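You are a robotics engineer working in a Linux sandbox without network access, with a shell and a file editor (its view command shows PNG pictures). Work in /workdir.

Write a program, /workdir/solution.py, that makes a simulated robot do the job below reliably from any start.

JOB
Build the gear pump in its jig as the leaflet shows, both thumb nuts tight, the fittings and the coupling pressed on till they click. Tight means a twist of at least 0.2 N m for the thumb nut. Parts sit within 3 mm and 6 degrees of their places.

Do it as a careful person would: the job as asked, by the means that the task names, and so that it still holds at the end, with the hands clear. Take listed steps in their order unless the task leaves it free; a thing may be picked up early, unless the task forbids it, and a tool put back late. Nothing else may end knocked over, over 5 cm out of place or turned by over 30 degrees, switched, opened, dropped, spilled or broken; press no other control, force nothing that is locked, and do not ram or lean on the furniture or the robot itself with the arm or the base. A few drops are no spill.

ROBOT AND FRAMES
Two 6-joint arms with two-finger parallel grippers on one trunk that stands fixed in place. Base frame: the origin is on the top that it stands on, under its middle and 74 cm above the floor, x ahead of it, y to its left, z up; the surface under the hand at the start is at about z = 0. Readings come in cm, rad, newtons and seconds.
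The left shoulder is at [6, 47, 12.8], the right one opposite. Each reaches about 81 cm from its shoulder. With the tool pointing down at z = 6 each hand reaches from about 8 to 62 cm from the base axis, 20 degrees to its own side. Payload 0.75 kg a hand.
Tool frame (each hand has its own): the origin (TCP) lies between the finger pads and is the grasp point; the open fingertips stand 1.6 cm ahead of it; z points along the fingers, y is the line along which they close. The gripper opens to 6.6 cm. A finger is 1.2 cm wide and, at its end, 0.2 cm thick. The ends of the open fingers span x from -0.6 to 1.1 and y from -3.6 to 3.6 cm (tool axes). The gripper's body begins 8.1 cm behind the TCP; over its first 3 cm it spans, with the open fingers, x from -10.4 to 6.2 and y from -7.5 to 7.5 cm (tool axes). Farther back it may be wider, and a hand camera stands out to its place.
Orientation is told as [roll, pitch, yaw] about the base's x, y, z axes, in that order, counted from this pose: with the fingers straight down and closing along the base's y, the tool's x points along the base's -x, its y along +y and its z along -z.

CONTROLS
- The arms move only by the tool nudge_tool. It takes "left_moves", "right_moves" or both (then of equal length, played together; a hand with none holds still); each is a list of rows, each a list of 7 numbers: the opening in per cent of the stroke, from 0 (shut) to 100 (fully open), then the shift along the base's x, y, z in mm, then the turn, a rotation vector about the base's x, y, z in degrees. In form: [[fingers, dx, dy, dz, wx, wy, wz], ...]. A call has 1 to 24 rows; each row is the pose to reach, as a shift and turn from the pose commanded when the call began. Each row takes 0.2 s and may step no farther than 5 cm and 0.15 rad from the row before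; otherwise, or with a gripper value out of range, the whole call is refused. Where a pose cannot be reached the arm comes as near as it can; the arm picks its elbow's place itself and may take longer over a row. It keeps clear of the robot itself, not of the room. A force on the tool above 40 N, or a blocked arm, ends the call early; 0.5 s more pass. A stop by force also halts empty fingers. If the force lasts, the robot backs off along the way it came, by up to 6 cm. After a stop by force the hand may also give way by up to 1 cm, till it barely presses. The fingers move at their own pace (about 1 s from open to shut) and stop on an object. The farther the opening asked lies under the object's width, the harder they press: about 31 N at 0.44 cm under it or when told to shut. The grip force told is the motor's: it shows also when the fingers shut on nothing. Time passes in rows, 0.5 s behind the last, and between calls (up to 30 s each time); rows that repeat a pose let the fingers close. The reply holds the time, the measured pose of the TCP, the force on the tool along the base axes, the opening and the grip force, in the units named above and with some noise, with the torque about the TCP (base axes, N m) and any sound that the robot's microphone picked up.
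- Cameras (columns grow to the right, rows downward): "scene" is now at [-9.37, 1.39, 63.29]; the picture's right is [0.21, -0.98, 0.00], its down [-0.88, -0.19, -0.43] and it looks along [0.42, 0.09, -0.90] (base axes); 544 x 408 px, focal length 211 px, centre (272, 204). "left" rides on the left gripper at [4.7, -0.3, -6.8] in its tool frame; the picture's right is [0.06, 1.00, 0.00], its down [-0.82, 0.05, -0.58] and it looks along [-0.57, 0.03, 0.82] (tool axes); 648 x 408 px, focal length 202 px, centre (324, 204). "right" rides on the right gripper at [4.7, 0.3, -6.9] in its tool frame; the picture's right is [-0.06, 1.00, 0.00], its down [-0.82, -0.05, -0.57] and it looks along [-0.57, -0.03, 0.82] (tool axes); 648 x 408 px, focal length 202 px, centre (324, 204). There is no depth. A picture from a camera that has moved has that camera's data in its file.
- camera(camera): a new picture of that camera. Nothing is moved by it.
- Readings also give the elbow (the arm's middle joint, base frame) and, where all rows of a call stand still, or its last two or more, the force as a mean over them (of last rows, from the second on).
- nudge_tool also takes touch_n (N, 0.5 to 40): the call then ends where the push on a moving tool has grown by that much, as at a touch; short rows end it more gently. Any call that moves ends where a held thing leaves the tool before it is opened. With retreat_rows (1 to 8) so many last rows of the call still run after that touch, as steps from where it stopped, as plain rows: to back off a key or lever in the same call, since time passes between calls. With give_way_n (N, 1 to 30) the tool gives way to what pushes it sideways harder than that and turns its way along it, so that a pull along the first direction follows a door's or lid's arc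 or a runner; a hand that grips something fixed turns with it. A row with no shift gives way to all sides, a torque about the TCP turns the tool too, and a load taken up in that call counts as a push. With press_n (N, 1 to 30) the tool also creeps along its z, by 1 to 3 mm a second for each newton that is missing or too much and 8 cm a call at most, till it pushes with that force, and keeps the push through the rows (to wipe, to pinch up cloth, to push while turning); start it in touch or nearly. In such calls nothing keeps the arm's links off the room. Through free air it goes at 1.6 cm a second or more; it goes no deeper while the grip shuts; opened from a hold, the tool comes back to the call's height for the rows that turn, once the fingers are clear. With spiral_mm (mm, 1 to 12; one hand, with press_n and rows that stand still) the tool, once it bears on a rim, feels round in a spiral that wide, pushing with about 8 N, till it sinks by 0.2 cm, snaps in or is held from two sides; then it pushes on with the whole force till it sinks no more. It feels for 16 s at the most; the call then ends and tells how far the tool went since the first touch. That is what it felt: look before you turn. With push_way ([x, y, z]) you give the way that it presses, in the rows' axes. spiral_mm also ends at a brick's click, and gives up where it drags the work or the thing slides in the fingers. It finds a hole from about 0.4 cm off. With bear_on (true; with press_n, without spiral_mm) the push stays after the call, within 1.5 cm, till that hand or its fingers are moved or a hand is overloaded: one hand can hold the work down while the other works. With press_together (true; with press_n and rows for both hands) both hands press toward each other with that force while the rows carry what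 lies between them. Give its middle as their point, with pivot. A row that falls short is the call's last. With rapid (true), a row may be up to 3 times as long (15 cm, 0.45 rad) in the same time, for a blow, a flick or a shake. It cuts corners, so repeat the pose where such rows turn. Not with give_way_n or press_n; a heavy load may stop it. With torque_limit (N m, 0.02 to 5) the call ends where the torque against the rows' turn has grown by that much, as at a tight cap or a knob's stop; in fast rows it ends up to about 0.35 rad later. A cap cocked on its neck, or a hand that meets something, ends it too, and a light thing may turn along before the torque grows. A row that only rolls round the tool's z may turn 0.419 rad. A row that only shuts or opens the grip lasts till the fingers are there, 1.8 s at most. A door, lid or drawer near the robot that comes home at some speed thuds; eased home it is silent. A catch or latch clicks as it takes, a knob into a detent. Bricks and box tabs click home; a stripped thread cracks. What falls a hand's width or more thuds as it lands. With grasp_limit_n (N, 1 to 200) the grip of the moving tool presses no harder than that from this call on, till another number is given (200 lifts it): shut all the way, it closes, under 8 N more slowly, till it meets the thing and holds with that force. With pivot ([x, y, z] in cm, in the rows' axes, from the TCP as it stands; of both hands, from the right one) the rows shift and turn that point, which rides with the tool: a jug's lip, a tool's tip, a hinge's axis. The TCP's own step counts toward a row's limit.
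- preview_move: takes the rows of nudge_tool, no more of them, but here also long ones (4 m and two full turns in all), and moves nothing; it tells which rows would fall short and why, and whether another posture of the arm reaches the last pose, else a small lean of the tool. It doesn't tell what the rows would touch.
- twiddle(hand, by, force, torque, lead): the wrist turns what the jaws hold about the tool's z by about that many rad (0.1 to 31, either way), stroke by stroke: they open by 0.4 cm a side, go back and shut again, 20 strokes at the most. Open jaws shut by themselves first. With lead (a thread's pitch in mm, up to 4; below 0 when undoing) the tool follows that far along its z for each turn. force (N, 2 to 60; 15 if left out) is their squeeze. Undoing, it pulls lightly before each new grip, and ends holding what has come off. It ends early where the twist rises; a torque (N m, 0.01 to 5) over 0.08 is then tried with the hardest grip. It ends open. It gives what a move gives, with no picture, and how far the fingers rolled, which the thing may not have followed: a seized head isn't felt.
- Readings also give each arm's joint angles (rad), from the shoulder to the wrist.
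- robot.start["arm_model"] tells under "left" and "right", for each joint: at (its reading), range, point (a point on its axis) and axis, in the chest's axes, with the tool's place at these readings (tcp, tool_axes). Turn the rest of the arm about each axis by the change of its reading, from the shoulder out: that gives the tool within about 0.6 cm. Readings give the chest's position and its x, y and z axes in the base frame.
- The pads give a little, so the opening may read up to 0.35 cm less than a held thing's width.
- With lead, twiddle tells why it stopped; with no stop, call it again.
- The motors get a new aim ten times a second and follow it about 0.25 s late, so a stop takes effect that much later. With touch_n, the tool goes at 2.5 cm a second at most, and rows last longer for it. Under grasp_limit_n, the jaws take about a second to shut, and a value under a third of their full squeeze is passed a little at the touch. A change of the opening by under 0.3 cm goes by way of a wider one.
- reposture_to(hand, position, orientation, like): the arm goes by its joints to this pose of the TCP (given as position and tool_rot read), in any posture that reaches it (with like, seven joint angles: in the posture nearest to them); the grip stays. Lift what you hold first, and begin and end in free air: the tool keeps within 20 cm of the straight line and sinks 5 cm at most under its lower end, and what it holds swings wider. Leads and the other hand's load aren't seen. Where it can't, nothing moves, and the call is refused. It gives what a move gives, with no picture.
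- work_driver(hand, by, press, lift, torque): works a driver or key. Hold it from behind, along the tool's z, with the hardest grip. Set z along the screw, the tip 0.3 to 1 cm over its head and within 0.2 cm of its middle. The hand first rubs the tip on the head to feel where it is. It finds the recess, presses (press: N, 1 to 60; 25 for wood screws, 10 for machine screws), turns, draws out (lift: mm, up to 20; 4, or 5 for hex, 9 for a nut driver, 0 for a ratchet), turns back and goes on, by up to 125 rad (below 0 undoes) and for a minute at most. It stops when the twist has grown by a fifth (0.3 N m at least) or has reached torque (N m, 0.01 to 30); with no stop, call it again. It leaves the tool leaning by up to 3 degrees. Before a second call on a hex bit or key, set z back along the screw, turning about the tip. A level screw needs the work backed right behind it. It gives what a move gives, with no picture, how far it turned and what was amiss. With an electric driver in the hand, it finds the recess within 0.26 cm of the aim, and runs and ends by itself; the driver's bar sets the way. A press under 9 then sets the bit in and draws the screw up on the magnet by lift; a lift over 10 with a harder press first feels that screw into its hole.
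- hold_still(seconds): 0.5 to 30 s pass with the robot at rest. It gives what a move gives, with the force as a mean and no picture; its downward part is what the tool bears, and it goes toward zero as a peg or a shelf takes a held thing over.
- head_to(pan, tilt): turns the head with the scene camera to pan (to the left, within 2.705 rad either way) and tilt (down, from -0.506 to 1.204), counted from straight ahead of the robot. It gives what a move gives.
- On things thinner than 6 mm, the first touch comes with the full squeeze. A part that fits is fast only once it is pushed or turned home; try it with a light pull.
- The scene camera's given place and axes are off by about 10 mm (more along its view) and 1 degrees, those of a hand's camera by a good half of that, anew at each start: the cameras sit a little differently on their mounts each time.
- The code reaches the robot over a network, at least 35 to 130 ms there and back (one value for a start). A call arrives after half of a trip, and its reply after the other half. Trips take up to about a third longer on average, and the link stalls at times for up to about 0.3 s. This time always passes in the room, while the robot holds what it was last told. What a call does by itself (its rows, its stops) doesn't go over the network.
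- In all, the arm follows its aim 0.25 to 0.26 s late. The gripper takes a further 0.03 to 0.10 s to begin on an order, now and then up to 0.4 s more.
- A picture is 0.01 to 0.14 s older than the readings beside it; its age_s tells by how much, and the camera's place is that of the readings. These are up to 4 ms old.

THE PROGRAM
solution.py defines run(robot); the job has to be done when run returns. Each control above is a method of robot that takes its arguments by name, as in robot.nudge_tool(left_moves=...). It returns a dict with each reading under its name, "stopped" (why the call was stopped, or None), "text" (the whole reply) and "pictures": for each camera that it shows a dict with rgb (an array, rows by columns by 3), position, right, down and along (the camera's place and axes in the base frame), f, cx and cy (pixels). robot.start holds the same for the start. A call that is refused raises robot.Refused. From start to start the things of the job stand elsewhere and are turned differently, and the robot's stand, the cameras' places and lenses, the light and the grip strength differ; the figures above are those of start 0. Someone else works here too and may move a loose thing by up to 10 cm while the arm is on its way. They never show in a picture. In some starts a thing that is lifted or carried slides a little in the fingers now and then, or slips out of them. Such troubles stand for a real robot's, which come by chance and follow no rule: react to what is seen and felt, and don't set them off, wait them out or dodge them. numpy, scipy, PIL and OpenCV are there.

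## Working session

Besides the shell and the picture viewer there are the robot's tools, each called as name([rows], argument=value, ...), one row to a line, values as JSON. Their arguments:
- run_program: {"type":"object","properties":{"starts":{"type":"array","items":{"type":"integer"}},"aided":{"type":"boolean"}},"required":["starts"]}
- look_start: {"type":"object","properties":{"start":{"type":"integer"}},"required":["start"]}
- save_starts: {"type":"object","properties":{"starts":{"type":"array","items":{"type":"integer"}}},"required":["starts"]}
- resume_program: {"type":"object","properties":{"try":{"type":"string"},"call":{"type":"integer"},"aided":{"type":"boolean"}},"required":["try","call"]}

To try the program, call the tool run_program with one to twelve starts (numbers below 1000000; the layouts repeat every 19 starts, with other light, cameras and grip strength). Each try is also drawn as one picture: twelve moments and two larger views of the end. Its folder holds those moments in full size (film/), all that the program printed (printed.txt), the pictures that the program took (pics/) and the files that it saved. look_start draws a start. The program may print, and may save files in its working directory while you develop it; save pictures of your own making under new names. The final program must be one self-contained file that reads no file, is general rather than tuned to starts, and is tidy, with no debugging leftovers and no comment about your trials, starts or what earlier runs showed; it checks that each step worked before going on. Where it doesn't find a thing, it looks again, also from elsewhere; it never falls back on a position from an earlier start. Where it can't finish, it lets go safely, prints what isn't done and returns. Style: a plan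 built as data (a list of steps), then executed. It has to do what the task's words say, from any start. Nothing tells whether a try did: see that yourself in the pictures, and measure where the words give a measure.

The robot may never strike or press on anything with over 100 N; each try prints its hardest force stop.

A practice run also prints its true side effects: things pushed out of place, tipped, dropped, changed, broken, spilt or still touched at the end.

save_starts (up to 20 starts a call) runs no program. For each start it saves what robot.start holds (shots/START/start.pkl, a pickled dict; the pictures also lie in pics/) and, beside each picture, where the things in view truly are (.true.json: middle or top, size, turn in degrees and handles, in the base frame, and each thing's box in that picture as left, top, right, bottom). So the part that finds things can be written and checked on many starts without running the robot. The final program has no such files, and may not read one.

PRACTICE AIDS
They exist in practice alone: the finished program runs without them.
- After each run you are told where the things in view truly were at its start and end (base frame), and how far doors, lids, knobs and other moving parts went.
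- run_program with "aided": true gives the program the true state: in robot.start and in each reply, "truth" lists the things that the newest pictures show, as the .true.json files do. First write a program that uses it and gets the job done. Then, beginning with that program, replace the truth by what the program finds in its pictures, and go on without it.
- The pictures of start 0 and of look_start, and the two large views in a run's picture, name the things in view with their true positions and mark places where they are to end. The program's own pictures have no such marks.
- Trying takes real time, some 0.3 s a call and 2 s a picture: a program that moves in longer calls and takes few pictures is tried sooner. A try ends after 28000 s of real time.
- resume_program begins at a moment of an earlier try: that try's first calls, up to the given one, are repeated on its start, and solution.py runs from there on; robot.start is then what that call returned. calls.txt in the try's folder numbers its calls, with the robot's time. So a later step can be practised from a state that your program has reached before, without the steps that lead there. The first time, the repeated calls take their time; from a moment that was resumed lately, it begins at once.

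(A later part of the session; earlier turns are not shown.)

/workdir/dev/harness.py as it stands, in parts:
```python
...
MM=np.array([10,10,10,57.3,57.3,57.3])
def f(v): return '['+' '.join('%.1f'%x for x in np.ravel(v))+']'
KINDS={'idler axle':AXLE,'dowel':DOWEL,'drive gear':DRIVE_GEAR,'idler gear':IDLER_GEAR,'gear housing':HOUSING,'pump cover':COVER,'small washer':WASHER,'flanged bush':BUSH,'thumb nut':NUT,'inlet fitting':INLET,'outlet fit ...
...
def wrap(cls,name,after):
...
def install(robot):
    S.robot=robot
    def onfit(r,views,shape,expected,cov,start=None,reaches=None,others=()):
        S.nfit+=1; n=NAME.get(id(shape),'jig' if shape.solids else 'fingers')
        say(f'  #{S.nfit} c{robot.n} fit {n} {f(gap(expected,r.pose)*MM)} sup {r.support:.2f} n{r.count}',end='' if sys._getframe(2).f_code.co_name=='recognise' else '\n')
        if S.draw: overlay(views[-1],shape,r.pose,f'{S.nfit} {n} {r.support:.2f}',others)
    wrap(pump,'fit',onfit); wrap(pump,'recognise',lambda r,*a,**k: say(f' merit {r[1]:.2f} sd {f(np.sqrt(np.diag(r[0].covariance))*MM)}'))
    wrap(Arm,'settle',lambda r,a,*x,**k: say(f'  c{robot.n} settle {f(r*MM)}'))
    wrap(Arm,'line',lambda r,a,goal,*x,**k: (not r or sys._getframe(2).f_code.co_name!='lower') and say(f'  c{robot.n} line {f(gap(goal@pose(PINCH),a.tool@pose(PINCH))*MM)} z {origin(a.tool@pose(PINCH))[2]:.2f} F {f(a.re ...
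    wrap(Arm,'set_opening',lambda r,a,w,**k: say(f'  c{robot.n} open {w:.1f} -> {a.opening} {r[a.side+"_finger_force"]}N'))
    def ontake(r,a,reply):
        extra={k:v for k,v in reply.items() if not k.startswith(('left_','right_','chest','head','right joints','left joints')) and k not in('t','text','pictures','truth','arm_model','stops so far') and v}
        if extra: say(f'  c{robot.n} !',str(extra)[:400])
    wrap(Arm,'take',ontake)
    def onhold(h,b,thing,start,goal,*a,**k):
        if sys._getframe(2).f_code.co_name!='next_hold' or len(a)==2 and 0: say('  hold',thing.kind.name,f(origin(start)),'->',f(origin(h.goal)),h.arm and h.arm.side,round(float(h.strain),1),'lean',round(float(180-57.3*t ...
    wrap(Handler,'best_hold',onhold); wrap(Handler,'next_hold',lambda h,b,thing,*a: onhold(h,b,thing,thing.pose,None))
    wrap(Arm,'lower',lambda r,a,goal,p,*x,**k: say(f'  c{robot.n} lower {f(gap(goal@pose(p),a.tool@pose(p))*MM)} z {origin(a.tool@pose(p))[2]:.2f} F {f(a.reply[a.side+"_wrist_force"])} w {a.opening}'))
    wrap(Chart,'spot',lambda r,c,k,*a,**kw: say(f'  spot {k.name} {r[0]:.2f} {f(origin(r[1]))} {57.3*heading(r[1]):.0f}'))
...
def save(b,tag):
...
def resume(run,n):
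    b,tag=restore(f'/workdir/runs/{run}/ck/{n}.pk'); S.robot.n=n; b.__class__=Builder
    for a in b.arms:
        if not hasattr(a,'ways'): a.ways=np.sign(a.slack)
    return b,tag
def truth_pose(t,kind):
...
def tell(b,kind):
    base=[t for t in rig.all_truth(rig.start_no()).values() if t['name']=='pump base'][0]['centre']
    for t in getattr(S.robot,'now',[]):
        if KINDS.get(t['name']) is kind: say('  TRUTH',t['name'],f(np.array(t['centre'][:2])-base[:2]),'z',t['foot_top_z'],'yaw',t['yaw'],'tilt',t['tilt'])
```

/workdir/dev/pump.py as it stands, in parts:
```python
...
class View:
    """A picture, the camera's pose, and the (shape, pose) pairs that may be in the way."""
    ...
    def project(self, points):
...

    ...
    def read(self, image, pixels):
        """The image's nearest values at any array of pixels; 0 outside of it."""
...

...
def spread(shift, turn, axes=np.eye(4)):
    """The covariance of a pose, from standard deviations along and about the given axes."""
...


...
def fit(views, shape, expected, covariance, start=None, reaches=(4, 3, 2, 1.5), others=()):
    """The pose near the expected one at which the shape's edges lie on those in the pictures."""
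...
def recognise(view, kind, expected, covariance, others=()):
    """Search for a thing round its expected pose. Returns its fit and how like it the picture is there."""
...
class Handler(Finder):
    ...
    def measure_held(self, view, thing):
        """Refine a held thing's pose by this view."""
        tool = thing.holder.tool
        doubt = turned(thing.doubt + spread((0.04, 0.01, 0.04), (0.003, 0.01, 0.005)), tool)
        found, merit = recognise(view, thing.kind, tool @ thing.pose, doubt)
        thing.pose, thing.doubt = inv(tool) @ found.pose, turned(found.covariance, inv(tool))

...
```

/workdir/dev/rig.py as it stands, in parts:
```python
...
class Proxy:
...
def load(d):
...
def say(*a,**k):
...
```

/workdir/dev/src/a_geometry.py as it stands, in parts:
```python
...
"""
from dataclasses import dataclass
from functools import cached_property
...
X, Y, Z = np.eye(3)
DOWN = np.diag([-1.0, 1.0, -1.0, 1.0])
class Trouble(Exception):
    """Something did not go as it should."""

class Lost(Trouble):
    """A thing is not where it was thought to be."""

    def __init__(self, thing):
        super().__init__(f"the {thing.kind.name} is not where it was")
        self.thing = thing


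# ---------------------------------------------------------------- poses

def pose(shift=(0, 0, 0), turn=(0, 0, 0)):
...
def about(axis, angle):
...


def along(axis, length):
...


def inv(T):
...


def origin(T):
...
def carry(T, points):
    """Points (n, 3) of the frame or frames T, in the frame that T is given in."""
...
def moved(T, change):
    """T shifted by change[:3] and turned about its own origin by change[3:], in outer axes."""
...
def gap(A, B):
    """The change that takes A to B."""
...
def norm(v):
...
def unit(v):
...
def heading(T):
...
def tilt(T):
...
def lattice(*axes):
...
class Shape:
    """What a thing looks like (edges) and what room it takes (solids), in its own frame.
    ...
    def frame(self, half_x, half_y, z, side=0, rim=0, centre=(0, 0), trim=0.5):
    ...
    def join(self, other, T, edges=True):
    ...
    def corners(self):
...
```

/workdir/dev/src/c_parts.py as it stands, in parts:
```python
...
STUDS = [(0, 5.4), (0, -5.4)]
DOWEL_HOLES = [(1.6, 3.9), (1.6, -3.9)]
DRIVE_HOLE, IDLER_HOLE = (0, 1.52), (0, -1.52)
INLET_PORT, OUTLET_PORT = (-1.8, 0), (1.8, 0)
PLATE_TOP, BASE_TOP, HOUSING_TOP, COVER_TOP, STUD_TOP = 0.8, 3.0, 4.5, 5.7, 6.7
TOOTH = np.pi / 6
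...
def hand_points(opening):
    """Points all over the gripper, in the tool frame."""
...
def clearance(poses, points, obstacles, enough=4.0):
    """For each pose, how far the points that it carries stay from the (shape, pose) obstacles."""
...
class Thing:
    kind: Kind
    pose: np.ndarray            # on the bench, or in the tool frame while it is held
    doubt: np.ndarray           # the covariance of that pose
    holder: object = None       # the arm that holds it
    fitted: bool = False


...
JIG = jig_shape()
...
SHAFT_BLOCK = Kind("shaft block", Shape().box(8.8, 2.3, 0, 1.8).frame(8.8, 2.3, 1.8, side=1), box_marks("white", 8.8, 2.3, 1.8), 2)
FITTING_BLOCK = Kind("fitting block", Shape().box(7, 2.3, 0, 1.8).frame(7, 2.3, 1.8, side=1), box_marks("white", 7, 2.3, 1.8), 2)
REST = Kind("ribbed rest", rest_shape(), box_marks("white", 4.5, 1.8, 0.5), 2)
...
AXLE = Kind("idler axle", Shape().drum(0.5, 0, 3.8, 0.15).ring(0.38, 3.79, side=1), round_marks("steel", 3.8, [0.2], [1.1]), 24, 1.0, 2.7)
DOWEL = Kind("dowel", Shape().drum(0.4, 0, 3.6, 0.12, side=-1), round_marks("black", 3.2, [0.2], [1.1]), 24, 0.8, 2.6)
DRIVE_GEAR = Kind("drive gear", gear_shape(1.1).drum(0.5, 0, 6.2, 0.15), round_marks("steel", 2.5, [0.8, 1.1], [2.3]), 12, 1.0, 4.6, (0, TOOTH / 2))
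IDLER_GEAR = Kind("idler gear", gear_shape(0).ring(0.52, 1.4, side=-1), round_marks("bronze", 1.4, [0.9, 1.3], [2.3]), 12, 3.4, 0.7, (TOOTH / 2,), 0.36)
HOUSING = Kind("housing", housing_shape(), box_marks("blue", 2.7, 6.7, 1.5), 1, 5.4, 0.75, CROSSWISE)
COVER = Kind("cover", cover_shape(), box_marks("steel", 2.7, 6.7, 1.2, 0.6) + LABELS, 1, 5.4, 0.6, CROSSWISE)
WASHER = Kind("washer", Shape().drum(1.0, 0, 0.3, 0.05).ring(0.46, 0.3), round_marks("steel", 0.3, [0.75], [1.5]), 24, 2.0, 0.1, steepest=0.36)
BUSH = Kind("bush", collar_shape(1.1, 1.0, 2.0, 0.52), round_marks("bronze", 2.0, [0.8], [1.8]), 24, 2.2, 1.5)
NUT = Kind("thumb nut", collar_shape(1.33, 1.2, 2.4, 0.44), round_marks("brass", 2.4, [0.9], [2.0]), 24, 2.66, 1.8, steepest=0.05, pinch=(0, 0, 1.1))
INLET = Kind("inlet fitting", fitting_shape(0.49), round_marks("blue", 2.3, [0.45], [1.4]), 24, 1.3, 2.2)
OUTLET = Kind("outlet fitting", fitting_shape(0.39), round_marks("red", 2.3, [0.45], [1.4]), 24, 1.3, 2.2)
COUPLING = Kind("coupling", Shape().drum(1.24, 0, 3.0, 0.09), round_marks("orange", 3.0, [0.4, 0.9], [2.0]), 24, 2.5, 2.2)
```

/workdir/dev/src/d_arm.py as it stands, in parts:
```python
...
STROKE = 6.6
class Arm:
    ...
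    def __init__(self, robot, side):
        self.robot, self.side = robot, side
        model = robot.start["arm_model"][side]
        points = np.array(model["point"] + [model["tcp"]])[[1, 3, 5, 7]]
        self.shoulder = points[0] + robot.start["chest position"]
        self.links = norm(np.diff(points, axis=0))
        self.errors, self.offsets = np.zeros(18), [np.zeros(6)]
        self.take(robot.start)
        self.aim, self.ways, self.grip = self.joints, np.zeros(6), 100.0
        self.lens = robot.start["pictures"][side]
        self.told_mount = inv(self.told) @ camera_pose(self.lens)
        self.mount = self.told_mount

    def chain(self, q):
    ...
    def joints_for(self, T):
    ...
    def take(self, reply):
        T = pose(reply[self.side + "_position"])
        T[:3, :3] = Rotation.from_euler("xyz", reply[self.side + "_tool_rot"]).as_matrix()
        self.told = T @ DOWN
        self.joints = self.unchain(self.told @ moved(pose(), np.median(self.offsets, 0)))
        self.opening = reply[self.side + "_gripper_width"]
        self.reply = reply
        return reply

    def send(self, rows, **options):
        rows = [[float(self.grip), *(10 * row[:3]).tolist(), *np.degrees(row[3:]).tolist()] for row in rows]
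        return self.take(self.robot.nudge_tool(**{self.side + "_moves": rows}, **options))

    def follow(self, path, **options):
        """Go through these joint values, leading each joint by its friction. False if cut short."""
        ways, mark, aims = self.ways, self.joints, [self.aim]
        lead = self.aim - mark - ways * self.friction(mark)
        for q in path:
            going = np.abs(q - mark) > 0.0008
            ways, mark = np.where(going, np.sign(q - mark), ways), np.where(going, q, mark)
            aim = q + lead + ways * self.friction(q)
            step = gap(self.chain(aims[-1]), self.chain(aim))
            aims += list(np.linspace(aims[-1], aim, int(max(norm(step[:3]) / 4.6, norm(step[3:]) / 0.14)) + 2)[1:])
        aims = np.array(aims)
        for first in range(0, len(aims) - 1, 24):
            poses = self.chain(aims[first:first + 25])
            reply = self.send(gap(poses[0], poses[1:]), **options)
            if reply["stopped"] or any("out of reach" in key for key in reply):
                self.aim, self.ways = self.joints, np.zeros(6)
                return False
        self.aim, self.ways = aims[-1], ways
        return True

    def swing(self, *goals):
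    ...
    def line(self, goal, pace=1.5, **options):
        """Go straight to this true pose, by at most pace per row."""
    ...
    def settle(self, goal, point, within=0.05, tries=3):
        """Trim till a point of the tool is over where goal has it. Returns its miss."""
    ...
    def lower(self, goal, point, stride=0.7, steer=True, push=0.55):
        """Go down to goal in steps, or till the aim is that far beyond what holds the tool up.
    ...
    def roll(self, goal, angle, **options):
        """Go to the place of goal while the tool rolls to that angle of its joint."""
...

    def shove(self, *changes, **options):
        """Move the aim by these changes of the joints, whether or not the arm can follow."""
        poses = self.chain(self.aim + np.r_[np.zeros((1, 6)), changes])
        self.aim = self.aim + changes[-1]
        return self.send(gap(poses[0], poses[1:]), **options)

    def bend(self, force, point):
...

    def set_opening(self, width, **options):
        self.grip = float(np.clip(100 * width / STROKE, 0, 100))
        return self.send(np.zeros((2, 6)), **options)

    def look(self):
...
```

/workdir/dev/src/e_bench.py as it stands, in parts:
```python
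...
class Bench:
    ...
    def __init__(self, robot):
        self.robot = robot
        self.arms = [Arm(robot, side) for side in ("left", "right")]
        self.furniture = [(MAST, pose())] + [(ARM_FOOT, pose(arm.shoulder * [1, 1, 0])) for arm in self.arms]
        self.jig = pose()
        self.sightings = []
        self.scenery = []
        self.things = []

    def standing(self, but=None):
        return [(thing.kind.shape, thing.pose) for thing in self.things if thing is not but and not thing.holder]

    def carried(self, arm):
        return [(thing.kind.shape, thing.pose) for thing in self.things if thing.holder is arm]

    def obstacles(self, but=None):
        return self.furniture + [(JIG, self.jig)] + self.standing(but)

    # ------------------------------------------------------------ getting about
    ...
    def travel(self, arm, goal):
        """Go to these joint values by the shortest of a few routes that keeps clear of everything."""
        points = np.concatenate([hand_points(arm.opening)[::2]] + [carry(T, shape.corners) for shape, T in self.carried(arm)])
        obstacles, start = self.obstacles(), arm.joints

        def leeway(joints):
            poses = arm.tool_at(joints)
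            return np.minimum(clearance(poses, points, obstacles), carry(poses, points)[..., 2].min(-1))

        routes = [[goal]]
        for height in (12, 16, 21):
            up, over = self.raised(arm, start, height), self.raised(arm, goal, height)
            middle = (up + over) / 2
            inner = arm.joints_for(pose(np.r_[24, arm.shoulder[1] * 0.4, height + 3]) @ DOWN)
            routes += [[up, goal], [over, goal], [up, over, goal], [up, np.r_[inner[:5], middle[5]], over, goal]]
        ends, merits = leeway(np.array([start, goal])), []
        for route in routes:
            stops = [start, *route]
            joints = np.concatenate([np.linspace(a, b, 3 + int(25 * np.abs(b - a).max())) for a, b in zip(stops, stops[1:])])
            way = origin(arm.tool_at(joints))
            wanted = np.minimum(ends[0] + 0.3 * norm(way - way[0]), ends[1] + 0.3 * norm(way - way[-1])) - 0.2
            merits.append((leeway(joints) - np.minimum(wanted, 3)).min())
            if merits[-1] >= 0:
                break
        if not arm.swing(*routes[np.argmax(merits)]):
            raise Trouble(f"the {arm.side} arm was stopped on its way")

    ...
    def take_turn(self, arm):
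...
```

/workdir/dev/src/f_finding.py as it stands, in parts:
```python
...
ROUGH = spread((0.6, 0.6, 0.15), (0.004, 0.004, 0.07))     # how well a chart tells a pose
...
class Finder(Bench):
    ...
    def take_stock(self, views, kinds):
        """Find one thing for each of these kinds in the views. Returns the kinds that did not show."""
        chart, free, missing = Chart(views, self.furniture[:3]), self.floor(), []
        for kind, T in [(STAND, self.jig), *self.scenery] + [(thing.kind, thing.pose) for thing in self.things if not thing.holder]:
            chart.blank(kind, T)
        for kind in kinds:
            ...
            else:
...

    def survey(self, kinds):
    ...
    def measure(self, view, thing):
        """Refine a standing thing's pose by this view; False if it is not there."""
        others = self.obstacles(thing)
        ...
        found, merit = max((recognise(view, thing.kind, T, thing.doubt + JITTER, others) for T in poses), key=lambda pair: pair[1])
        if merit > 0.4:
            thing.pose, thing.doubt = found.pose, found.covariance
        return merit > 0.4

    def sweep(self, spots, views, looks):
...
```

```bash
cd /workdir; python - <<'E'
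p='dev/src/a_geometry.py'; s=open(p).read()
a=s.index('class Lost'); b=s.index('# ---------------------------------------------------------------- poses')
s=s[:a]+'''class Lost(Trouble):
    """A thing is not where it was thought to be."""

    def __init__(self, thing, how="is not where it was"):
        super().__init__(f"the {thing.kind.name} {how}")
        self.thing = thing


'''+s[b:]
open(p,'w').write(s)

p='dev/src/d_arm.py'; s=open(p).read()
s=s.replace('''        self.errors, self.offsets = np.zeros(18), [np.zeros(6)]
        self.take(robot.start)
        self.aim, self.ways, self.grip = self.joints, np.zeros(6), 100.0
''','''        self.errors, self.offsets = np.zeros(18), [np.zeros(6)]
        self.grip, self.load, self.heard = 100.0, None, ""
        self.take(robot.start)
        self.lose_aim()
''')
s=s.replace('''        self.reply = reply
        return reply

    def send(self, rows, **options):
        rows = [[float(self.grip), *(10 * row[:3]).tolist(), *np.degrees(row[3:]).tolist()] for row in rows]
        return self.take(self.robot.nudge_tool(**{self.side + "_moves": rows}, **options))
''','''        self.heard += str(reply.get("heard") or "")
        self.reply = reply

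    def lose_aim(self):
        self.aim, self.ways, self.aim_known = self.joints, np.zeros(6), False

    def fix_aim(self):
        """In free air, command the pose that is read, so that the aim of the joints is known again."""
        if not self.aim_known:
            self.lose_aim()
            position, orientation = (list(self.reply[self.side + key]) for key in ("_position", "_tool_rot"))
            with suppress(self.robot.Refused):
                self.take(self.robot.reposture_to(hand=self.side, position=position, orientation=orientation))
                self.aim_known = True

    def send(self, aims, **options):
        """Aim the joints at these values in turn. False if the move is cut short."""
        rows = gap(self.chain(self.aim), self.chain(aims))
        rows = [[float(self.grip), *(10 * row[:3]).tolist(), *np.degrees(row[3:]).tolist()] for row in rows]
        self.take(self.robot.nudge_tool(**{self.side + "_moves": rows}, **options))
        self.aim, whole = aims[-1], not self.reply["stopped"] and not any("out of reach" in key for key in self.reply)
        if not whole:
            self.lose_aim()
        if self.load and self.grip == 0 and self.opening < self.load.kind.width - 0.7:
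            raise Lost(self.load, "has left the fingers")
        return whole
''')
s=s.replace('''        aims = np.array(aims)
        for first in range(0, len(aims) - 1, 24):
            poses = self.chain(aims[first:first + 25])
            reply = self.send(gap(poses[0], poses[1:]), **options)
            if reply["stopped"] or any("out of reach" in key for key in reply):
                self.aim, self.ways = self.joints, np.zeros(6)
                return False
        self.aim, self.ways = aims[-1], ways
        return True
''','''        self.ways = ways
        return all(self.send(np.array(aims[first:first + 24]), **options) for first in range(1, len(aims), 24))
''')
s=s.replace('''    def shove(self, *changes, **options):
        """Move the aim by these changes of the joints, whether or not the arm can follow."""
        poses = self.chain(self.aim + np.r_[np.zeros((1, 6)), changes])
        self.aim = self.aim + changes[-1]
        return self.send(gap(poses[0], poses[1:]), **options)
''','''    def shove(self, change):
        """Move the aim by this change of the joints, whether or not the arm can follow."""
        return self.send(self.aim + np.outer((0.5, 1), change))
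''')
s=s.replace('''    def set_opening(self, width, **options):
        self.grip = float(np.clip(100 * width / STROKE, 0, 100))
        return self.send(np.zeros((2, 6)), **options)
''','''    def set_opening(self, width):
        self.grip = float(np.clip(100 * width / STROKE, 0, 100))
        self.shove(np.zeros(6))
''')
open(p,'w').write(s)

p='dev/src/a_geometry.py'; s=open(p).read()
s=s.replace("from dataclasses","from contextlib import suppress\nfrom dataclasses")
open(p,'w').write(s)

p='dev/src/c_parts.py'; s=open(p).read()
s=s.replace("    holder: object = None       # the arm that holds it\n","")
open(p,'w').write(s)

p='dev/src/e_bench.py'; s=open(p).read()
s=s.replace('''    def standing(self, but=None):
        return [(thing.kind.shape, thing.pose) for thing in self.things if thing is not but and not thing.holder]

    def carried(self, arm):
        return [(thing.kind.shape, thing.pose) for thing in self.things if thing.holder is arm]

    def obstacles(self, but=None):
        return self.furniture + [(JIG, self.jig)] + self.standing(but)
''','''    def obstacles(self, but=None):
        return self.furniture + [(JIG, self.jig)] + [(thing.kind.shape, thing.pose) for thing in self.things if thing is not but]
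''')
s=s.replace('''        points = np.concatenate([hand_points(arm.opening)[::2]] + [carry(T, shape.corners) for shape, T in self.carried(arm)])
        obstacles, start''','''        arm.fix_aim()
        points = hand_points(max(arm.opening, arm.grip * STROKE / 100))[::2]
        points = np.r_[points, carry(arm.load.pose, arm.load.kind.shape.corners)] if arm.load else points
        obstacles, start''')
s=s.replace("        self.things = []\n","        self.things = []        # all that stands or lies about; what an arm holds is its load\n")
open(p,'w').write(s)

p='dev/src/f_finding.py'; s=open(p).read()
s=s.replace("for thing in self.things if not thing.holder]","for thing in self.things]")
open(p,'w').write(s)
E
cat > dev/src/g_handling.py <<'E'


# ---------------------------------------------------------------- picking and placing

RELAY = 9.0         # the strain that makes it worth putting a thing down on the way


@dataclass
class Hold:
    """A way to take a thing from where it is to where it is to be."""
    arm: Arm
    take: np.ndarray    # the tool's pose at either end
    put: np.ndarray
    goal: np.ndarray    # the thing's pose at the end
    strain: float


def tool_for(kind, held, goal, near):
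    """The tool's pose, turned much as near is, at which a thing held so is at goal."""
    if kind.round:
        now = near @ held
        return moved(now, np.r_[origin(goal) - origin(now), np.cross(now[:3, 2], goal[:3, 2])]) @ inv(held)
    poses = goal @ kind.spins @ inv(held)
    return poses[np.argmin(norm(gap(near, poses)[:, 3:]))]


def top_over(thing, tool):
    """How far the top of a thing stands above the point where that tool pinches."""
    return carry(thing.pose, thing.kind.shape.corners)[:, 2].max() - carry(tool, thing.kind.pinch[None])[0, 2]


class Handler(Finder):

    def strain(self, arm, poses, opening, width, obstacles):
        """How awkward each of these poses of the tool is; infinite where it cannot be had."""
        joints = arm.joints_for(poses)
        room = np.minimum(arm.room(joints), arm.room(arm.joints_for(pose(3.5 * Z) @ poses)) + 0.05)
        good = (room > 0.04) & (poses[..., 2, 2] < -0.5)
        points, shut = hand_points(min(opening, STROKE)), hand_points(width)
        points = np.r_[points, shut[shut[:, 2] > 0]]
        clear = np.minimum(clearance(poses[good], points, obstacles, 1.2), carry(poses[good], points[points[:, 2] < 0])[..., 2].min(-1))
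        strains = np.full(good.shape, np.inf)
        strains[good] = (3 * (1.2 - clear) ** 2 + 60 * np.maximum(0.2 - clear, 0) + 6 * np.maximum(0.3 - room[good], 0)
                         + joints[good][:, 3] ** 2 + 0.05 * np.abs(joints[good][:, 5]))
        return strains

    def best_hold(self, thing, start, goal, arms, steepest):
        """The least awkward way to take the thing from start to goal, leaning no more than steepest there."""
        kind, obstacles, holds = thing.kind, self.obstacles(thing), []
        bearings, leans = lattice(kind.bearings, np.radians(np.arange(-180, 180, 7.5))).T
        grasps = pose(kind.grip * Z) @ about(Z, bearings) @ about(Y, leans) @ DOWN @ pose(-kind.pinch)
        ends = [T @ kind.spins @ grasps[:, None] for T in (start, goal)]
        leans = [np.pi - tilt(poses) for poses in ends]
        fair = (leans[0].min(1) < (kind.steepest if tilt(start) < 0.1 and tilt(goal) < 0.1 else 1)) & (leans[1].min(1) < steepest)
        shy = pose(max(0.7 - kind.grip, 0) * Z)
        for arm in arms:
            strains = [self.strain(arm, shy @ poses[fair], kind.width + gape, kind.width, obstacles)
                       + lean[fair] + 3 * lean[fair] ** 2 + 30 * poses[fair][..., 2, 1] ** 2
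                       for poses, gape, lean in zip(ends, (1.8, 0.8), leans)]
            totals = strains[0].min(1) + strains[1].min(1)
            if np.isfinite(totals).any():
                best = np.argmin(totals)
                holds.append(Hold(arm, *(poses[fair][best, np.argmin(strain[best])] for poses, strain in zip(ends, strains)), goal, totals[best]))
        return min(holds, key=lambda hold: hold.strain, default=Hold(None, start, goal, goal, np.inf))

    def free_spots(self, thing, near):
        """A few places on the bench with room for a hand, where both arms come."""
        spots = lattice(np.arange(12, 44, 2), np.arange(-24, 25, 2), [0])
        size = norm(thing.kind.shape.corners[:, :2]).max()
        room = clearance(pose(spots), np.array([[0, 0, 0.3], [0, 0, 2]]), self.obstacles(thing), size + 5) - size
        reach = np.max([norm((spots - arm.shoulder)[:, :2]) for arm in self.arms], 0)
        merit, chosen = room - 0.4 * np.maximum(reach - 54, 0) - 0.02 * norm(spots - near), []
        for _ in range(3):
            chosen.append(spots[np.argmax(merit)])
            merit[norm(spots - chosen[-1]) < 5] = -np.inf
        return chosen

    def next_hold(self, thing, goal, steepest):
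        """The hold that takes the thing to goal, or else to a place from which that is easier."""
        kind = thing.kind
        best = self.best_hold(thing, thing.pose, goal, self.arms, steepest)
        least = best.strain
        if least < RELAY:
            return best
        if tilt(thing.pose) > 2.4:
            rests = [about(Z, yaw) @ T for T in kind.rests()[:1] for yaw in np.arange(4) * np.pi / 2]
        else:
            rests = about(Z, np.arange(4) * np.pi / 2 if kind.turns == 1 else [0.0])
        for spot in self.free_spots(thing, origin(thing.pose)):
            for T in pose(spot) @ np.array(rests):
                first = self.best_hold(thing, thing.pose, T, self.arms, 1.0)
                if first.strain + RELAY - 2 < least:
                    total = first.strain + RELAY - 2 + (self.best_hold(thing, T, goal, self.arms, steepest).strain if tilt(T) < 0.1 else 0)
                    if total < least:
                        best, least = first, total
        if least > 60:
            raise Trouble(f"no hand can bring the {kind.name} to its place")
        return best

    def reach_up(self, arm, T, *rises):
        """Joints for T raised by the first of these heights that the arm can reach."""
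        joints = arm.joints_for(along(Z, rises) @ T)
        return joints[np.argmax(arm.room(joints) > 0)]

    def first_look(self, arm, thing, take, over):
        """Look at the thing from above the grasp, and from another side than the grasp itself will."""
        shifts = lattice((-3.5, -2, 0), (-2.5, 0, 2.5), (-4, -2.5, -1))
        poses = pose(over * Z) @ take @ pose(shifts)
        joints, middle = arm.joints_for(poses), carry(thing.pose, thing.kind.middle[None])[0]
        rows = View(arm.lens, pose()).project(carry(inv(poses @ arm.mount), middle[None]))[:, 0, 1]
        parallax = norm(unit(origin(poses @ arm.mount) - middle) - unit(origin(take @ arm.mount) - middle))
        merit = (parallax - 0.03 * shifts[:, 2] - 0.02 * np.maximum(65 - rows, 0) - 9 * (arm.room(joints) < 0)
                 - 0.06 * np.abs(shifts[:, 1]) + clearance(poses, hand_points(STROKE)[::2], self.obstacles(), 2))
        self.travel(arm, joints[np.argmax(merit)])
        return arm.look()

    def grasp(self, thing, hold, steepest):
        """Look at the thing and close the fingers on it. Returns the hold as it came out."""
        kind, arm = thing.kind, self.take_turn(hold.arm)
        over = top_over(thing, hold.take) + 1.3
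        arm.grip = min(100 * (kind.width + 1.8) / STROKE, 100)
        self.measure(self.first_look(arm, thing, hold.take, over), thing)
        hold, before = self.best_hold(thing, thing.pose, hold.goal, [arm], steepest), thing.pose
        if hold.strain > 40:
            raise Trouble(f"the {arm.side} hand cannot take the {kind.name} as it lies")
        self.travel(arm, self.reach_up(arm, hold.take, over + 1.5, over + 0.5))
        arm.line(pose(over * Z) @ hold.take)
        self.measure(arm.look(), thing)
        take = tool_for(kind, inv(hold.take) @ before, thing.pose, hold.take)
        take[2, 3] += max(0.06 - carry(take, hand_points(kind.width))[:, 2].min(), 0)
        arm.line(pose(0.7 * Z) @ take, 0.8)
        arm.settle(take, kind.pinch, 0.1, 2)
        if arm.lower(take, kind.pinch) < 0.3:
            arm.set_opening(0)
        if abs(arm.opening - kind.width + 0.15) > 0.35:
            self.withdraw(arm, kind.width + 1.8, over)
            thing.doubt = ROUGH
            raise Trouble(f"the fingers missed the {kind.name}")
        held = inv(arm.tool) @ thing.pose
        held[1, 3] -= carry(held, kind.grip * Z[None])[0, 1]
        thing.pose, thing.doubt = held, turned(thing.doubt, inv(arm.tool)) + spread((0.04, 0.03, 0.04), (0.01, 0.015, 0.02))
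        self.things.remove(thing)
        arm.load = thing
        return hold

    def measure_held(self, view, arm):
        """Refine the pose of the arm's load by this view."""
        thing, tool = arm.load, arm.tool
        doubt = turned(thing.doubt + spread((0.04, 0.01, 0.04), (0.003, 0.01, 0.005)), tool)
        found, merit = recognise(view, thing.kind, tool @ thing.pose, doubt)
        thing.pose, thing.doubt = inv(tool) @ found.pose, turned(found.covariance, inv(tool))

    def withdraw(self, arm, opening, rise):
        arm.set_opening(opening)
        arm.line(pose(rise * Z) @ arm.tool, 1.0)

    def let_go(self, arm):
        thing, arm.load = arm.load, None
        thing.pose, thing.doubt = arm.tool @ thing.pose, spread(0.12, 0.02)
        self.things.append(thing)
        self.withdraw(arm, thing.kind.width + 0.8, top_over(thing, arm.tool) + 2)

    def set_down(self, arm, goal, near):
        """Put the arm's load on the bench, with the tool turned much as near is."""
        thing = arm.load
        self.travel(arm, self.reach_up(arm, tool_for(thing.kind, thing.pose, goal, near), 3, 2))
        self.measure_held(arm.look(), arm)
        put = tool_for(thing.kind, thing.pose, goal, near)
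        arm.line(pose(1.0 * Z) @ put, 0.8)
        arm.settle(put, origin(thing.pose), 0.2)
        arm.lower(pose(-0.6 * Z) @ put, origin(thing.pose), 0.35, push=0.25)
        resting = put @ thing.pose
        self.let_go(arm)
        thing.pose, thing.doubt = resting, ROUGH
E
cat > dev/src/h_job.py <<'E'


# ---------------------------------------------------------------- the job

LEAD = 0.0175       # how far a thumb nut sinks for each rad
SWEEP = 2.8         # how far the tool rolls either way
TIGHT = 0.2         # N m
ATTEMPTS = 8
DITHER = [(0, 0, 0), (0, 0, 0), (0.12, 0, 0), (-0.06, 0.1, 0), (-0.06, -0.1, 0)]


@dataclass
class Step:
    """Fit a part of this kind. Heights are those of its underside, in the jig's frame."""
    kind: Kind
    place: tuple
    seat: float         # where it ends
    entry: float        # where its close fit begins
    clear: float        # above which it meets nothing
    finish: str = "rest"

    @property
    def stop(self):
        """How far the part is lowered before it is finished."""
        return self.entry if self.finish == "screw" else self.seat


class Builder(Handler):

    def fitted(self, kind):
        return [thing for thing in self.things if thing.fitted and thing.kind is kind]

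    def sight_jig(self, view, arm):
        """Where the jig lies as the arm reckons at this moment."""
        shape = Shape().join(JIG, pose())
        for thing in self.things:
            if thing.fitted:
                shape.join(thing.kind.shape, inv(self.jig) @ thing.pose, edges=thing.kind in (HOUSING, COVER))
        others = [(thing.kind.shape, thing.pose) for thing in self.things if not thing.fitted]
        others += [(arm.load.kind.shape, arm.tool @ arm.load.pose)] if arm.load else []
        found = fit([view], shape, self.jig, spread(0.1, 0.005), others=others)
        return found.pose if found.support > 0.4 else self.jig

    def place_of(self, step, height):
        """The pose of the step's part at that height over its place."""
        turn = 0.0
        if step.kind is IDLER_GEAR:
            turn = TOOTH / 2 - heading(inv(self.jig) @ self.fitted(DRIVE_GEAR)[0].pose)
        return self.jig @ pose((*step.place, height), turn * Z)

    def line_up(self, arm, step, near, dither):
        """Look at the held part and its place. Returns the tool's pose for its stop."""
        view, thing = arm.look(), arm.load
        self.measure_held(view, arm)
        shift = self.sight_jig(view, arm) @ inv(self.jig)
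        if step.kind is IDLER_GEAR:
            mate = self.fitted(DRIVE_GEAR)[0]
            found = fit([view], mate.kind.shape, shift @ mate.pose, spread(0.05, (0.01, 0.01, 0.03)), others=[(thing.kind.shape, arm.tool @ thing.pose)])
            mate.pose = inv(shift) @ found.pose
        return pose(dither) @ tool_for(thing.kind, thing.pose, shift @ self.place_of(step, step.stop), near)

    def sink(self, arm, target):
        """Lower a part that has entered its place. True if it gets down to the target."""
        return arm.lower(pose(-0.15 * Z) @ target, origin(arm.load.pose), steer=False) < 0.7

    def insert(self, arm, step, near):
        """Bring the held part to its place and lower it. Returns the tool's pose for its stop."""
        thing, entry, clear = arm.load, step.entry - step.stop, step.clear - step.stop
        target = tool_for(thing.kind, thing.pose, self.place_of(step, step.stop), near)
        self.travel(arm, self.reach_up(arm, target, clear + 2.5, clear + 1.6))
        for dither in DITHER:
            arm.line(pose((clear + 1.2) * Z) @ target, 0.8)
            target, foot = self.line_up(arm, step, near, dither), origin(thing.pose)
            if clear > entry:
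                arm.lower(pose((clear + 0.4) * Z) @ target, foot)
                arm.settle(target, foot, 0.07)
            arm.lower(pose((entry + 0.5) * Z) @ target, foot)
            target, foot = self.line_up(arm, step, near, dither), origin(thing.pose)
            arm.settle(target, foot)
            left = arm.lower(pose((entry - 0.45) * Z) @ target, foot, 0.33)
            if left + entry < 1.0 or left < 0.2 and self.sink(arm, target) if entry < 0.1 else left < 0.2 and self.sink(arm, target):
                return target
            arm.line(pose(1.0 * Z) @ arm.tool, 0.5)
        raise Trouble(f"the {thing.kind.name} does not go in")

    def screw_on(self, arm, target):
        """Turn the nut that stands on its stud, stroke by stroke, till it is tight."""
        turned = 0.0
        while turned < 60:
            start = arm.joints[5]
            if not arm.roll(pose(-LEAD * (SWEEP - start) * Z) @ arm.tool, SWEEP, torque_limit=TIGHT):
                break
            turned += SWEEP - start
            goal = pose(-min(LEAD * turned, 0.7) * Z) @ target
            arm.set_opening(NUT.width + 1.1)
            arm.roll(goal, -SWEEP)
            arm.settle(goal @ about(Z, arm.joints[5] - arm.joints_for(goal)[5]), NUT.pinch, 0.1, 2)
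            arm.set_opening(0)
        for _ in range(6):
            if abs(arm.reply[arm.side + "_ft_torque"][2]) > 1.8 * TIGHT:
                return
            arm.shove(np.r_[np.zeros(5), 0.01])
        raise Trouble("the thumb nut does not get tight")

    def press_home(self, arm, target):
        """Press ever harder on the held part till it clicks."""
        bend, count = arm.bend(4, origin(arm.load.pose)), 0
        while count < 2 or count < 7 and "snap" not in arm.heard and "click" not in arm.heard:
            count += 1
            if not arm.shove(bend):
                count = 0
                break
        arm.shove(-count * bend)
        if "snap" not in arm.heard and "click" not in arm.heard:
            raise Trouble(f"the {arm.load.kind.name} does not click")

    def check(self, arm, thing, step):
        """See that the part that was let go sits in its place."""
        view, seat = arm.look(), self.place_of(step, step.seat)
        shift = self.sight_jig(view, arm) @ inv(self.jig)
        thing.pose = pose(min(seat[2, 3] + shift[2, 3] - thing.pose[2, 3], 0) * 0 * Z) @ thing.pose
        self.measure(view, thing)
        thing.pose = inv(shift) @ thing.pose
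        miss = inv(seat) @ thing.pose
        if norm(miss[:2, 3]) > 0.3 or miss[2, 3] > 0.4 or tilt(miss) > 0.1:
            raise Trouble(f"the {thing.kind.name} does not sit right")
        thing.pose, thing.fitted = seat @ about(Z, heading(miss) if thing.kind.turns == 12 else 0.0), True

    def part_for(self, step):
        loose = [thing for thing in self.things if thing.kind is step.kind and not thing.fitted]
        return min(loose, key=lambda thing: norm(origin(thing.pose) - origin(self.place_of(step, step.seat)))) if loose else self.search(step.kind)

    def attempt(self, step):
        thing, goal, steepest = self.part_for(step), self.place_of(step, step.stop), step.kind.steepest
        hold = self.next_hold(thing, goal, steepest)
        hold = self.grasp(thing, hold, steepest if hold.goal is goal else 1.0)
        arm = hold.arm
        arm.heard = ""
        arm.line(pose(2.5 * Z) @ arm.tool, 0.8)
        if hold.goal is not goal:
            self.set_down(arm, hold.goal, hold.put)
            return False
        target = self.insert(arm, step, hold.put)
        if step.finish != "rest":
            {"screw": self.screw_on, "press": self.press_home}[step.finish](arm, target)
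        self.let_go(arm)
        self.check(arm, thing, step)
        return True

    def search(self, kind):
        raise NotImplementedError

    def carry_out(self, step):
        for _ in range(ATTEMPTS):
            if self.attempt(step):
                return
        raise Trouble(f"the {step.kind.name} could not be fitted")


PLAN = [
    Step(AXLE, IDLER_HOLE, seat=1.8, entry=BASE_TOP, clear=BASE_TOP),
    *(Step(DOWEL, hole, seat=1.8, entry=BASE_TOP, clear=BASE_TOP) for hole in DOWEL_HOLES),
    Step(DRIVE_GEAR, DRIVE_HOLE, seat=1.9, entry=BASE_TOP, clear=BASE_TOP),
    Step(IDLER_GEAR, IDLER_HOLE, seat=BASE_TOP, entry=4.4, clear=5.6),
    Step(HOUSING, (0, 0), seat=BASE_TOP, entry=5.4, clear=8.1),
    Step(COVER, (0, 0), seat=HOUSING_TOP, entry=5.6, clear=8.1),
    *(Step(WASHER, stud, seat=COVER_TOP, entry=STUD_TOP, clear=STUD_TOP) for stud in STUDS),
    Step(BUSH, DRIVE_HOLE, seat=4.7, entry=COVER_TOP, clear=8.1),
    *(Step(NUT, stud, seat=6.0, entry=STUD_TOP, clear=STUD_TOP, finish="screw") for stud in STUDS),
    Step(INLET, INLET_PORT, seat=4.8, entry=COVER_TOP, clear=COVER_TOP, finish="press"),
    Step(OUTLET, OUTLET_PORT, seat=4.8, entry=COVER_TOP, clear=COVER_TOP, finish="press"),
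    Step(COUPLING, DRIVE_HOLE, seat=6.9, entry=8.1, clear=8.1, finish="press"),
]
STOCK = [HOUSING, COVER, SHAFT_BLOCK, FITTING_BLOCK, REST, NUT, NUT, COUPLING, IDLER_GEAR, BUSH,
         INLET, OUTLET, DRIVE_GEAR, AXLE, DOWEL, DOWEL, WASHER, WASHER]
E
python - <<'E'
p='/workdir/dev/src/h_job.py'; s=open(p).read()
s=s.replace("if left + entry < 1.0 or left < 0.2 and self.sink(arm, target) if entry < 0.1 else left < 0.2 and self.sink(arm, target):","if left < 0.9 if step.finish == \"screw\" else left < 0.2 and self.sink(arm, target):")
s=s.replace("        thing.pose = pose(min(seat[2, 3] + shift[2, 3] - thing.pose[2, 3], 0) * 0 * Z) @ thing.pose\n","")
open(p,'w').write(s)
p='/workdir/dev/src/f_finding.py'; s=open(p).read()
s=s.replace('''this view; False if it is not there."""''','''this view."""''')
s=s.replace('''        if merit > 0.4:
            thing.pose, thing.doubt = found.pose, found.covariance
        return merit > 0.4
''','''        if merit < 0.4:
            raise Lost(thing)
        thing.pose, thing.doubt = found.pose, found.covariance
''')
open(p,'w').write(s)
p='/workdir/dev/harness.py'; s=open(p).read()
s=s.replace("""    for a in b.arms:
        if not hasattr(a,'ways'): a.ways=np.sign(a.slack)
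""","")
s=s.replace("{arm.opening}","{arm.opening}").replace("""wrap(Arm,'set_opening',lambda r,a,w,**k: say(f'  c{robot.n} open {w:.1f} -> {a.opening} {r[a.side+"_finger_force"]}N'))""","""wrap(Arm,'set_opening',lambda r,a,w,**k: w==0 and say(f'  c{robot.n} shut -> {a.opening} {a.reply[a.side+"_finger_force"]}N'))
    def oncheck(r,b,arm,thing,step): tell(b,thing.kind)
    wrap(Builder,'check',oncheck)
    wrap(Builder,'screw_on',lambda r,b,arm,t: say('  screwed',arm.reply[arm.side+'_ft_torque'],f(gap(t,arm.tool)[:3]*10)))
    wrap(Builder,'press_home',lambda r,b,arm,t: say('  pressed',arm.heard,f(gap(t,arm.tool)*MM)))""")
s=s.replace("k not in('t','text',","not k.startswith('stopped in') and k not in('t','text',").replace("str(extra)[:400]","str(extra)[:130]")
s=s.replace("""        if KINDS.get(t['name']) is kind: say(""","""        if KINDS.get(t['name']) is kind and norm(np.array(t['centre'][:2])-base[:2])<8: say(""")
open(p,'w').write(s)
E
python dev/build.py
cat > solution.py <<'E'
import sys; sys.path.insert(0,'/workdir/dev')
from harness import *
import resource
def run(robot):
    robot=rig.Proxy(robot); install(robot)
    b=Builder(robot); say('missing',[k.name for k in b.survey(STOCK)])
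    for i,step in enumerate(PLAN):
        save(b,f'{i} {step.kind.name}')
        try: b.carry_out(step)
        except Trouble as e:
            say('TROUBLE',e); print('TROUBLE',i,e,robot.n); save(b,'trouble')
            for a in b.arms: a.look()
            robot.camera(camera='scene'); break
    else: print('ALL DONE')
    save(b,'end'); say('rss',resource.getrusage(0).ru_maxrss//1000)
E
```

```text
(no output)
```

run_program(starts=[1,2,3,5], aided=true)

```text
start 1: the program ran to its end; ended at 461 s after 314 calls; force stops 0; side effects: none; picture: runs/024_start1/film.png
truly, at the start (base frame, cm): dowel middle [21.8, 31.3, 2.3], turned -79.0 degrees; dowel middle [22.6, 27.3, 2.3], turned -79.0 degrees; drive gear middle [24.5, 41.2, 3.1], turned 176.0 degrees; idler gear middle [44.5, 33.7, 0.7], turned 118.0 degrees; gear housing middle [3.5, 16.1, 0.8], turned -135.0 degrees; pump cover middle [38.4, 19.7, 0.6], turned -92.0 degrees; flanged bush middle [30.9, 16.3, 1.0], turned -149.0 degrees; small washer middle [20.4, 0.6, 1.4], turned -84.0 degrees; small washer middle [20.9, -4.6, 1.4], turned -84.0 degrees; inlet fitting middle [17.5, 10.9, 1.6], turned -36.0 degrees; thumb nut middle [42.7, -18.7, 1.2], turned -67.0 degrees; thumb nut middle [28.6, -32.9, 1.2], turned -136.0 degrees; drive coupling middle [17.8, -37.6, 1.5], turned -44.0 degrees; pump base middle [31.5, -1.0, 3.8], turned -90.0 degrees; ribbed rest middle [20.7, -2.0, 0.6], turned -84.0 degrees; shaft block middle [23.0, 24.8, 0.9], turned -79.0 degrees
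truly, at the end (base frame, cm): idler axle middle [31.6, -2.6, 3.7], turned 120.0 degrees; gear housing middle [31.6, -1.1, 3.8], turned -90.0 degrees; pump cover middle [31.6, -1.1, 5.1], turned -90.0 degrees; flanged bush middle [30.9, 16.3, 1.0], turned -149.0 degrees; small washer middle [31.5, 4.4, 5.9], turned -75.0 degrees; small washer middle [21.3, -4.5, 1.4], turned -85.0 degrees; outlet fitting middle [13.7, 2.3, 1.6], turned 150.0 degrees; thumb nut middle [28.6, -32.9, 1.2], turned -136.0 degrees; drive coupling middle [17.8, -37.6, 1.5], turned -44.0 degrees; ribbed rest middle [21.0, -2.0, 0.6], turned -85.0 degrees; pump base middle [31.5, -1.0, 3.8], turned -90.0 degrees; fitting block middle [21.0, -23.5, 0.9], turned -90.0 degrees; shaft block middle [23.0, 24.8, 0.9], turned -79.0 degrees; pump leaflet middle [60.5, -2.3, 13.3], turned -91.0 degrees
TROUBLE 8 the fingers missed the washer 311

start 2: the program ran to its end; ended at 239 s after 137 calls; force stops 0; side effects: none; picture: runs/024_start2/film.png
truly, at the start (base frame, cm): dowel middle [23.5, 20.5, 2.3], turned -76.0 degrees; dowel middle [24.4, 16.6, 2.3], turned -76.0 degrees; idler axle middle [27.3, 30.3, 1.9], turned -8.0 degrees; drive gear middle [47.5, -16.6, 3.1], turned 14.0 degrees; idler gear middle [24.9, 0.9, 0.7], turned -126.0 degrees; gear housing middle [35.3, 19.4, 0.8], turned -97.0 degrees; pump cover middle [45.0, 16.8, 0.6], turned -101.0 degrees; flanged bush middle [29.8, -12.6, 1.0], turned -150.0 degrees; small washer middle [25.0, -7.4, 1.4], turned -90.0 degrees; small washer middle [25.0, -12.6, 1.4], turned -90.0 degrees; outlet fitting middle [31.9, -40.0, 1.6], turned 93.0 degrees; thumb nut middle [49.5, -5.3, 1.2], turned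 -146.0 degrees; thumb nut middle [12.9, -34.7, 1.2], turned -157.0 degrees; drive coupling middle [34.4, -44.7, 1.5], turned 168.0 degrees; pump base middle [36.5, -6.0, 3.8], turned -90.0 degrees; fitting block middle [26.0, -28.5, 0.9], turned -90.0 degrees
truly, at the end (base frame, cm): dowel middle [38.1, -9.9, 3.6], turned 136.0 degrees; idler axle middle [36.5, -7.6, 3.7], turned 97.0 degrees; drive gear middle [47.5, -16.6, 3.1], turned 14.0 degrees; idler gear middle [24.9, 0.9, 0.7], turned -126.0 degrees; gear housing middle [35.3, 19.4, 0.8], turned -97.0 degrees; pump cover middle [45.0, 16.8, 0.6], turned -101.0 degrees; flanged bush middle [29.8, -12.6, 1.0], turned -150.0 degrees; small washer middle [25.0, -12.6, 1.4], turned -90.0 degrees; outlet fitting middle [31.9, -40.0, 1.6], turned 93.0 degrees; thumb nut middle [49.5, -5.3, 1.2], turned -146.0 degrees; thumb nut middle [12.9, -34.7, 1.2], turned -157.0 degrees; drive coupling middle [34.4, -44.7, 1.5], turned 168.0 degrees; pump base middle [36.5, -6.0, 3.8], turned -90.0 degrees; ribbed rest middle [25.0, -10.0, 0.6], turned -90.0 degrees; fitting block middle [26.0, -28.5, 0.9], turned -90.0 degrees; pump leaflet middle [63.6, -10.1, 13.3], turned -92.0 degrees
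TROUBLE 2 the dowel does not sit right 134

start 3: the program ran to its end; ended at 761 s after 457 calls; force stops 0; side effects: gp nut0 is still touched; picture: runs/024_start3/film.png
truly, at the start (base frame, cm): idler axle middle [24.8, 13.8, 1.9], turned -36.0 degrees; drive gear middle [34.8, 4.9, 3.1], turned -146.0 degrees; idler gear middle [38.7, -2.1, 0.7], turned -150.0 degrees; gear housing middle [34.4, 17.9, 0.8], turned -115.0 degrees; pump cover middle [28.7, 34.3, 0.6], turned 173.0 degrees; flanged bush middle [16.4, -10.7, 1.0], turned -109.0 degrees; small washer middle [13.4, 3.3, 1.4], turned -116.0 degrees; small washer middle [11.1, -1.4, 1.4], turned -116.0 degrees; inlet fitting middle [41.7, 3.0, 1.6], turned 63.0 degrees; outlet fitting middle [9.5, -23.6, 1.6], turned 39.0 degrees; thumb nut middle [38.5, -16.0, 1.2], turned -14.0 degrees; thumb nut middle [41.3, -23.3, 1.2], turned -137.0 degrees; drive coupling middle [25.9, -22.6, 1.5], turned 166.0 degrees; pump base middle [26.5, -1.0, 3.8], turned -90.0 degrees; ribbed rest middle [12.3, 0.9, 0.6], turned -116.0 degrees; pump leaflet middle [55.4, -9.8, 13.3], turned -87.0 degrees
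truly, at the end (base frame, cm): idler axle middle [26.5, -2.6, 3.7], turned -51.0 degrees; drive gear middle [26.5, 0.5, 5.0], turned -150.0 degrees; gear housing middle [26.5, -1.0, 3.8], turned -90.0 degrees; pump cover middle [26.5, -1.0, 5.1], turned -90.0 degrees; flanged bush middle [26.5, 0.5, 5.7], turned -121.0 degrees; small washer middle [26.6, 4.4, 5.8], turned -145.0 degrees; small washer middle [26.5, -6.4, 5.9], turned -23.0 degrees; inlet fitting middle [41.7, 3.0, 1.6], turned 63.0 degrees; outlet fitting middle [9.5, -23.6, 1.6], turned 39.0 degrees; thumb nut middle [26.5, 4.4, 7.2], turned -110.0 degrees; thumb nut middle [41.3, -23.3, 1.2], turned -137.0 degrees; drive coupling middle [25.9, -22.6, 1.5], turned 166.0 degrees; pump base middle [26.5, -1.0, 3.8], turned -90.0 degrees; ribbed rest middle [12.3, 1.0, 0.6], turned -116.0 degrees; shaft block middle [13.6, 25.4, 0.9], turned -67.0 degrees; pump carton middle [55.5, -46.0, 5.5], turned -95.0 degrees
TROUBLE 10 the thumb nut does not get tight 454

start 5: the program ran to its end; ended at 428 s after 283 calls; force stops 0; side effects: none; picture: runs/024_start5/film.png
truly, at the start (base frame, cm): idler axle middle [1.7, 27.7, 1.9], turned -118.0 degrees; drive gear middle [8.1, 15.8, 3.1], turned -120.0 degrees; idler gear middle [14.8, -0.9, 0.7], turned 93.0 degrees; gear housing middle [39.7, 0.8, 0.8], turned -91.0 degrees; pump cover middle [35.2, 17.8, 0.6], turned -112.0 degrees; flanged bush middle [40.2, -13.7, 1.0], turned -115.0 degrees; small washer middle [11.1, -11.0, 1.4], turned -60.0 degrees; small washer middle [13.7, -15.5, 1.4], turned -60.0 degrees; inlet fitting middle [-3.2, -25.6, 1.6], turned 62.0 degrees; outlet fitting middle [4.0, -31.5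, 1.6], turned -107.0 degrees; thumb nut middle [28.5, -22.7, 1.2], turned -51.0 degrees; thumb nut middle [27.7, -38.1, 1.2], turned -139.0 degrees; drive coupling middle [2.5, -22.0, 1.5], turned 159.0 degrees; pump base middle [26.5, -6.0, 3.8], turned -90.0 degrees; pump leaflet middle [54.8, -8.4, 13.3], turned -90.0 degrees; shaft block middle [20.6, 15.8, 0.9], turned -78.0 degrees
truly, at the end (base frame, cm): idler axle middle [26.6, -7.5, 3.7], turned 58.0 degrees; drive gear middle [26.6, -4.5, 5.0], turned -90.0 degrees; gear housing middle [26.6, -6.0, 3.8], turned -90.0 degrees; pump cover middle [26.5, -6.0, 5.1], turned -90.0 degrees; flanged bush middle [40.2, -13.7, 1.0], turned -115.0 degrees; small washer middle [11.2, -11.0, 1.4], turned -60.0 degrees; small washer middle [13.7, -15.5, 1.4], turned -60.0 degrees; inlet fitting middle [-3.2, -25.6, 1.6], turned 62.0 degrees; outlet fitting middle [4.0, -31.5, 1.6], turned -107.0 degrees; drive coupling middle [2.5, -22.0, 1.5], turned 159.0 degrees; ribbed rest middle [12.5, -13.2, 0.6], turned -60.0 degrees; pump base middle [26.5, -6.0, 3.8], turned -90.0 degrees; fitting block middle [16.0, -28.5, 0.9], turned -90.0 degrees; shaft block middle [20.5, 16.0, 0.9], turned -78.0 degrees; pump leaflet middle [54.8, -8.4, 13.3], turned -90.0 degrees
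TROUBLE 7 the fingers missed the washer 280
```

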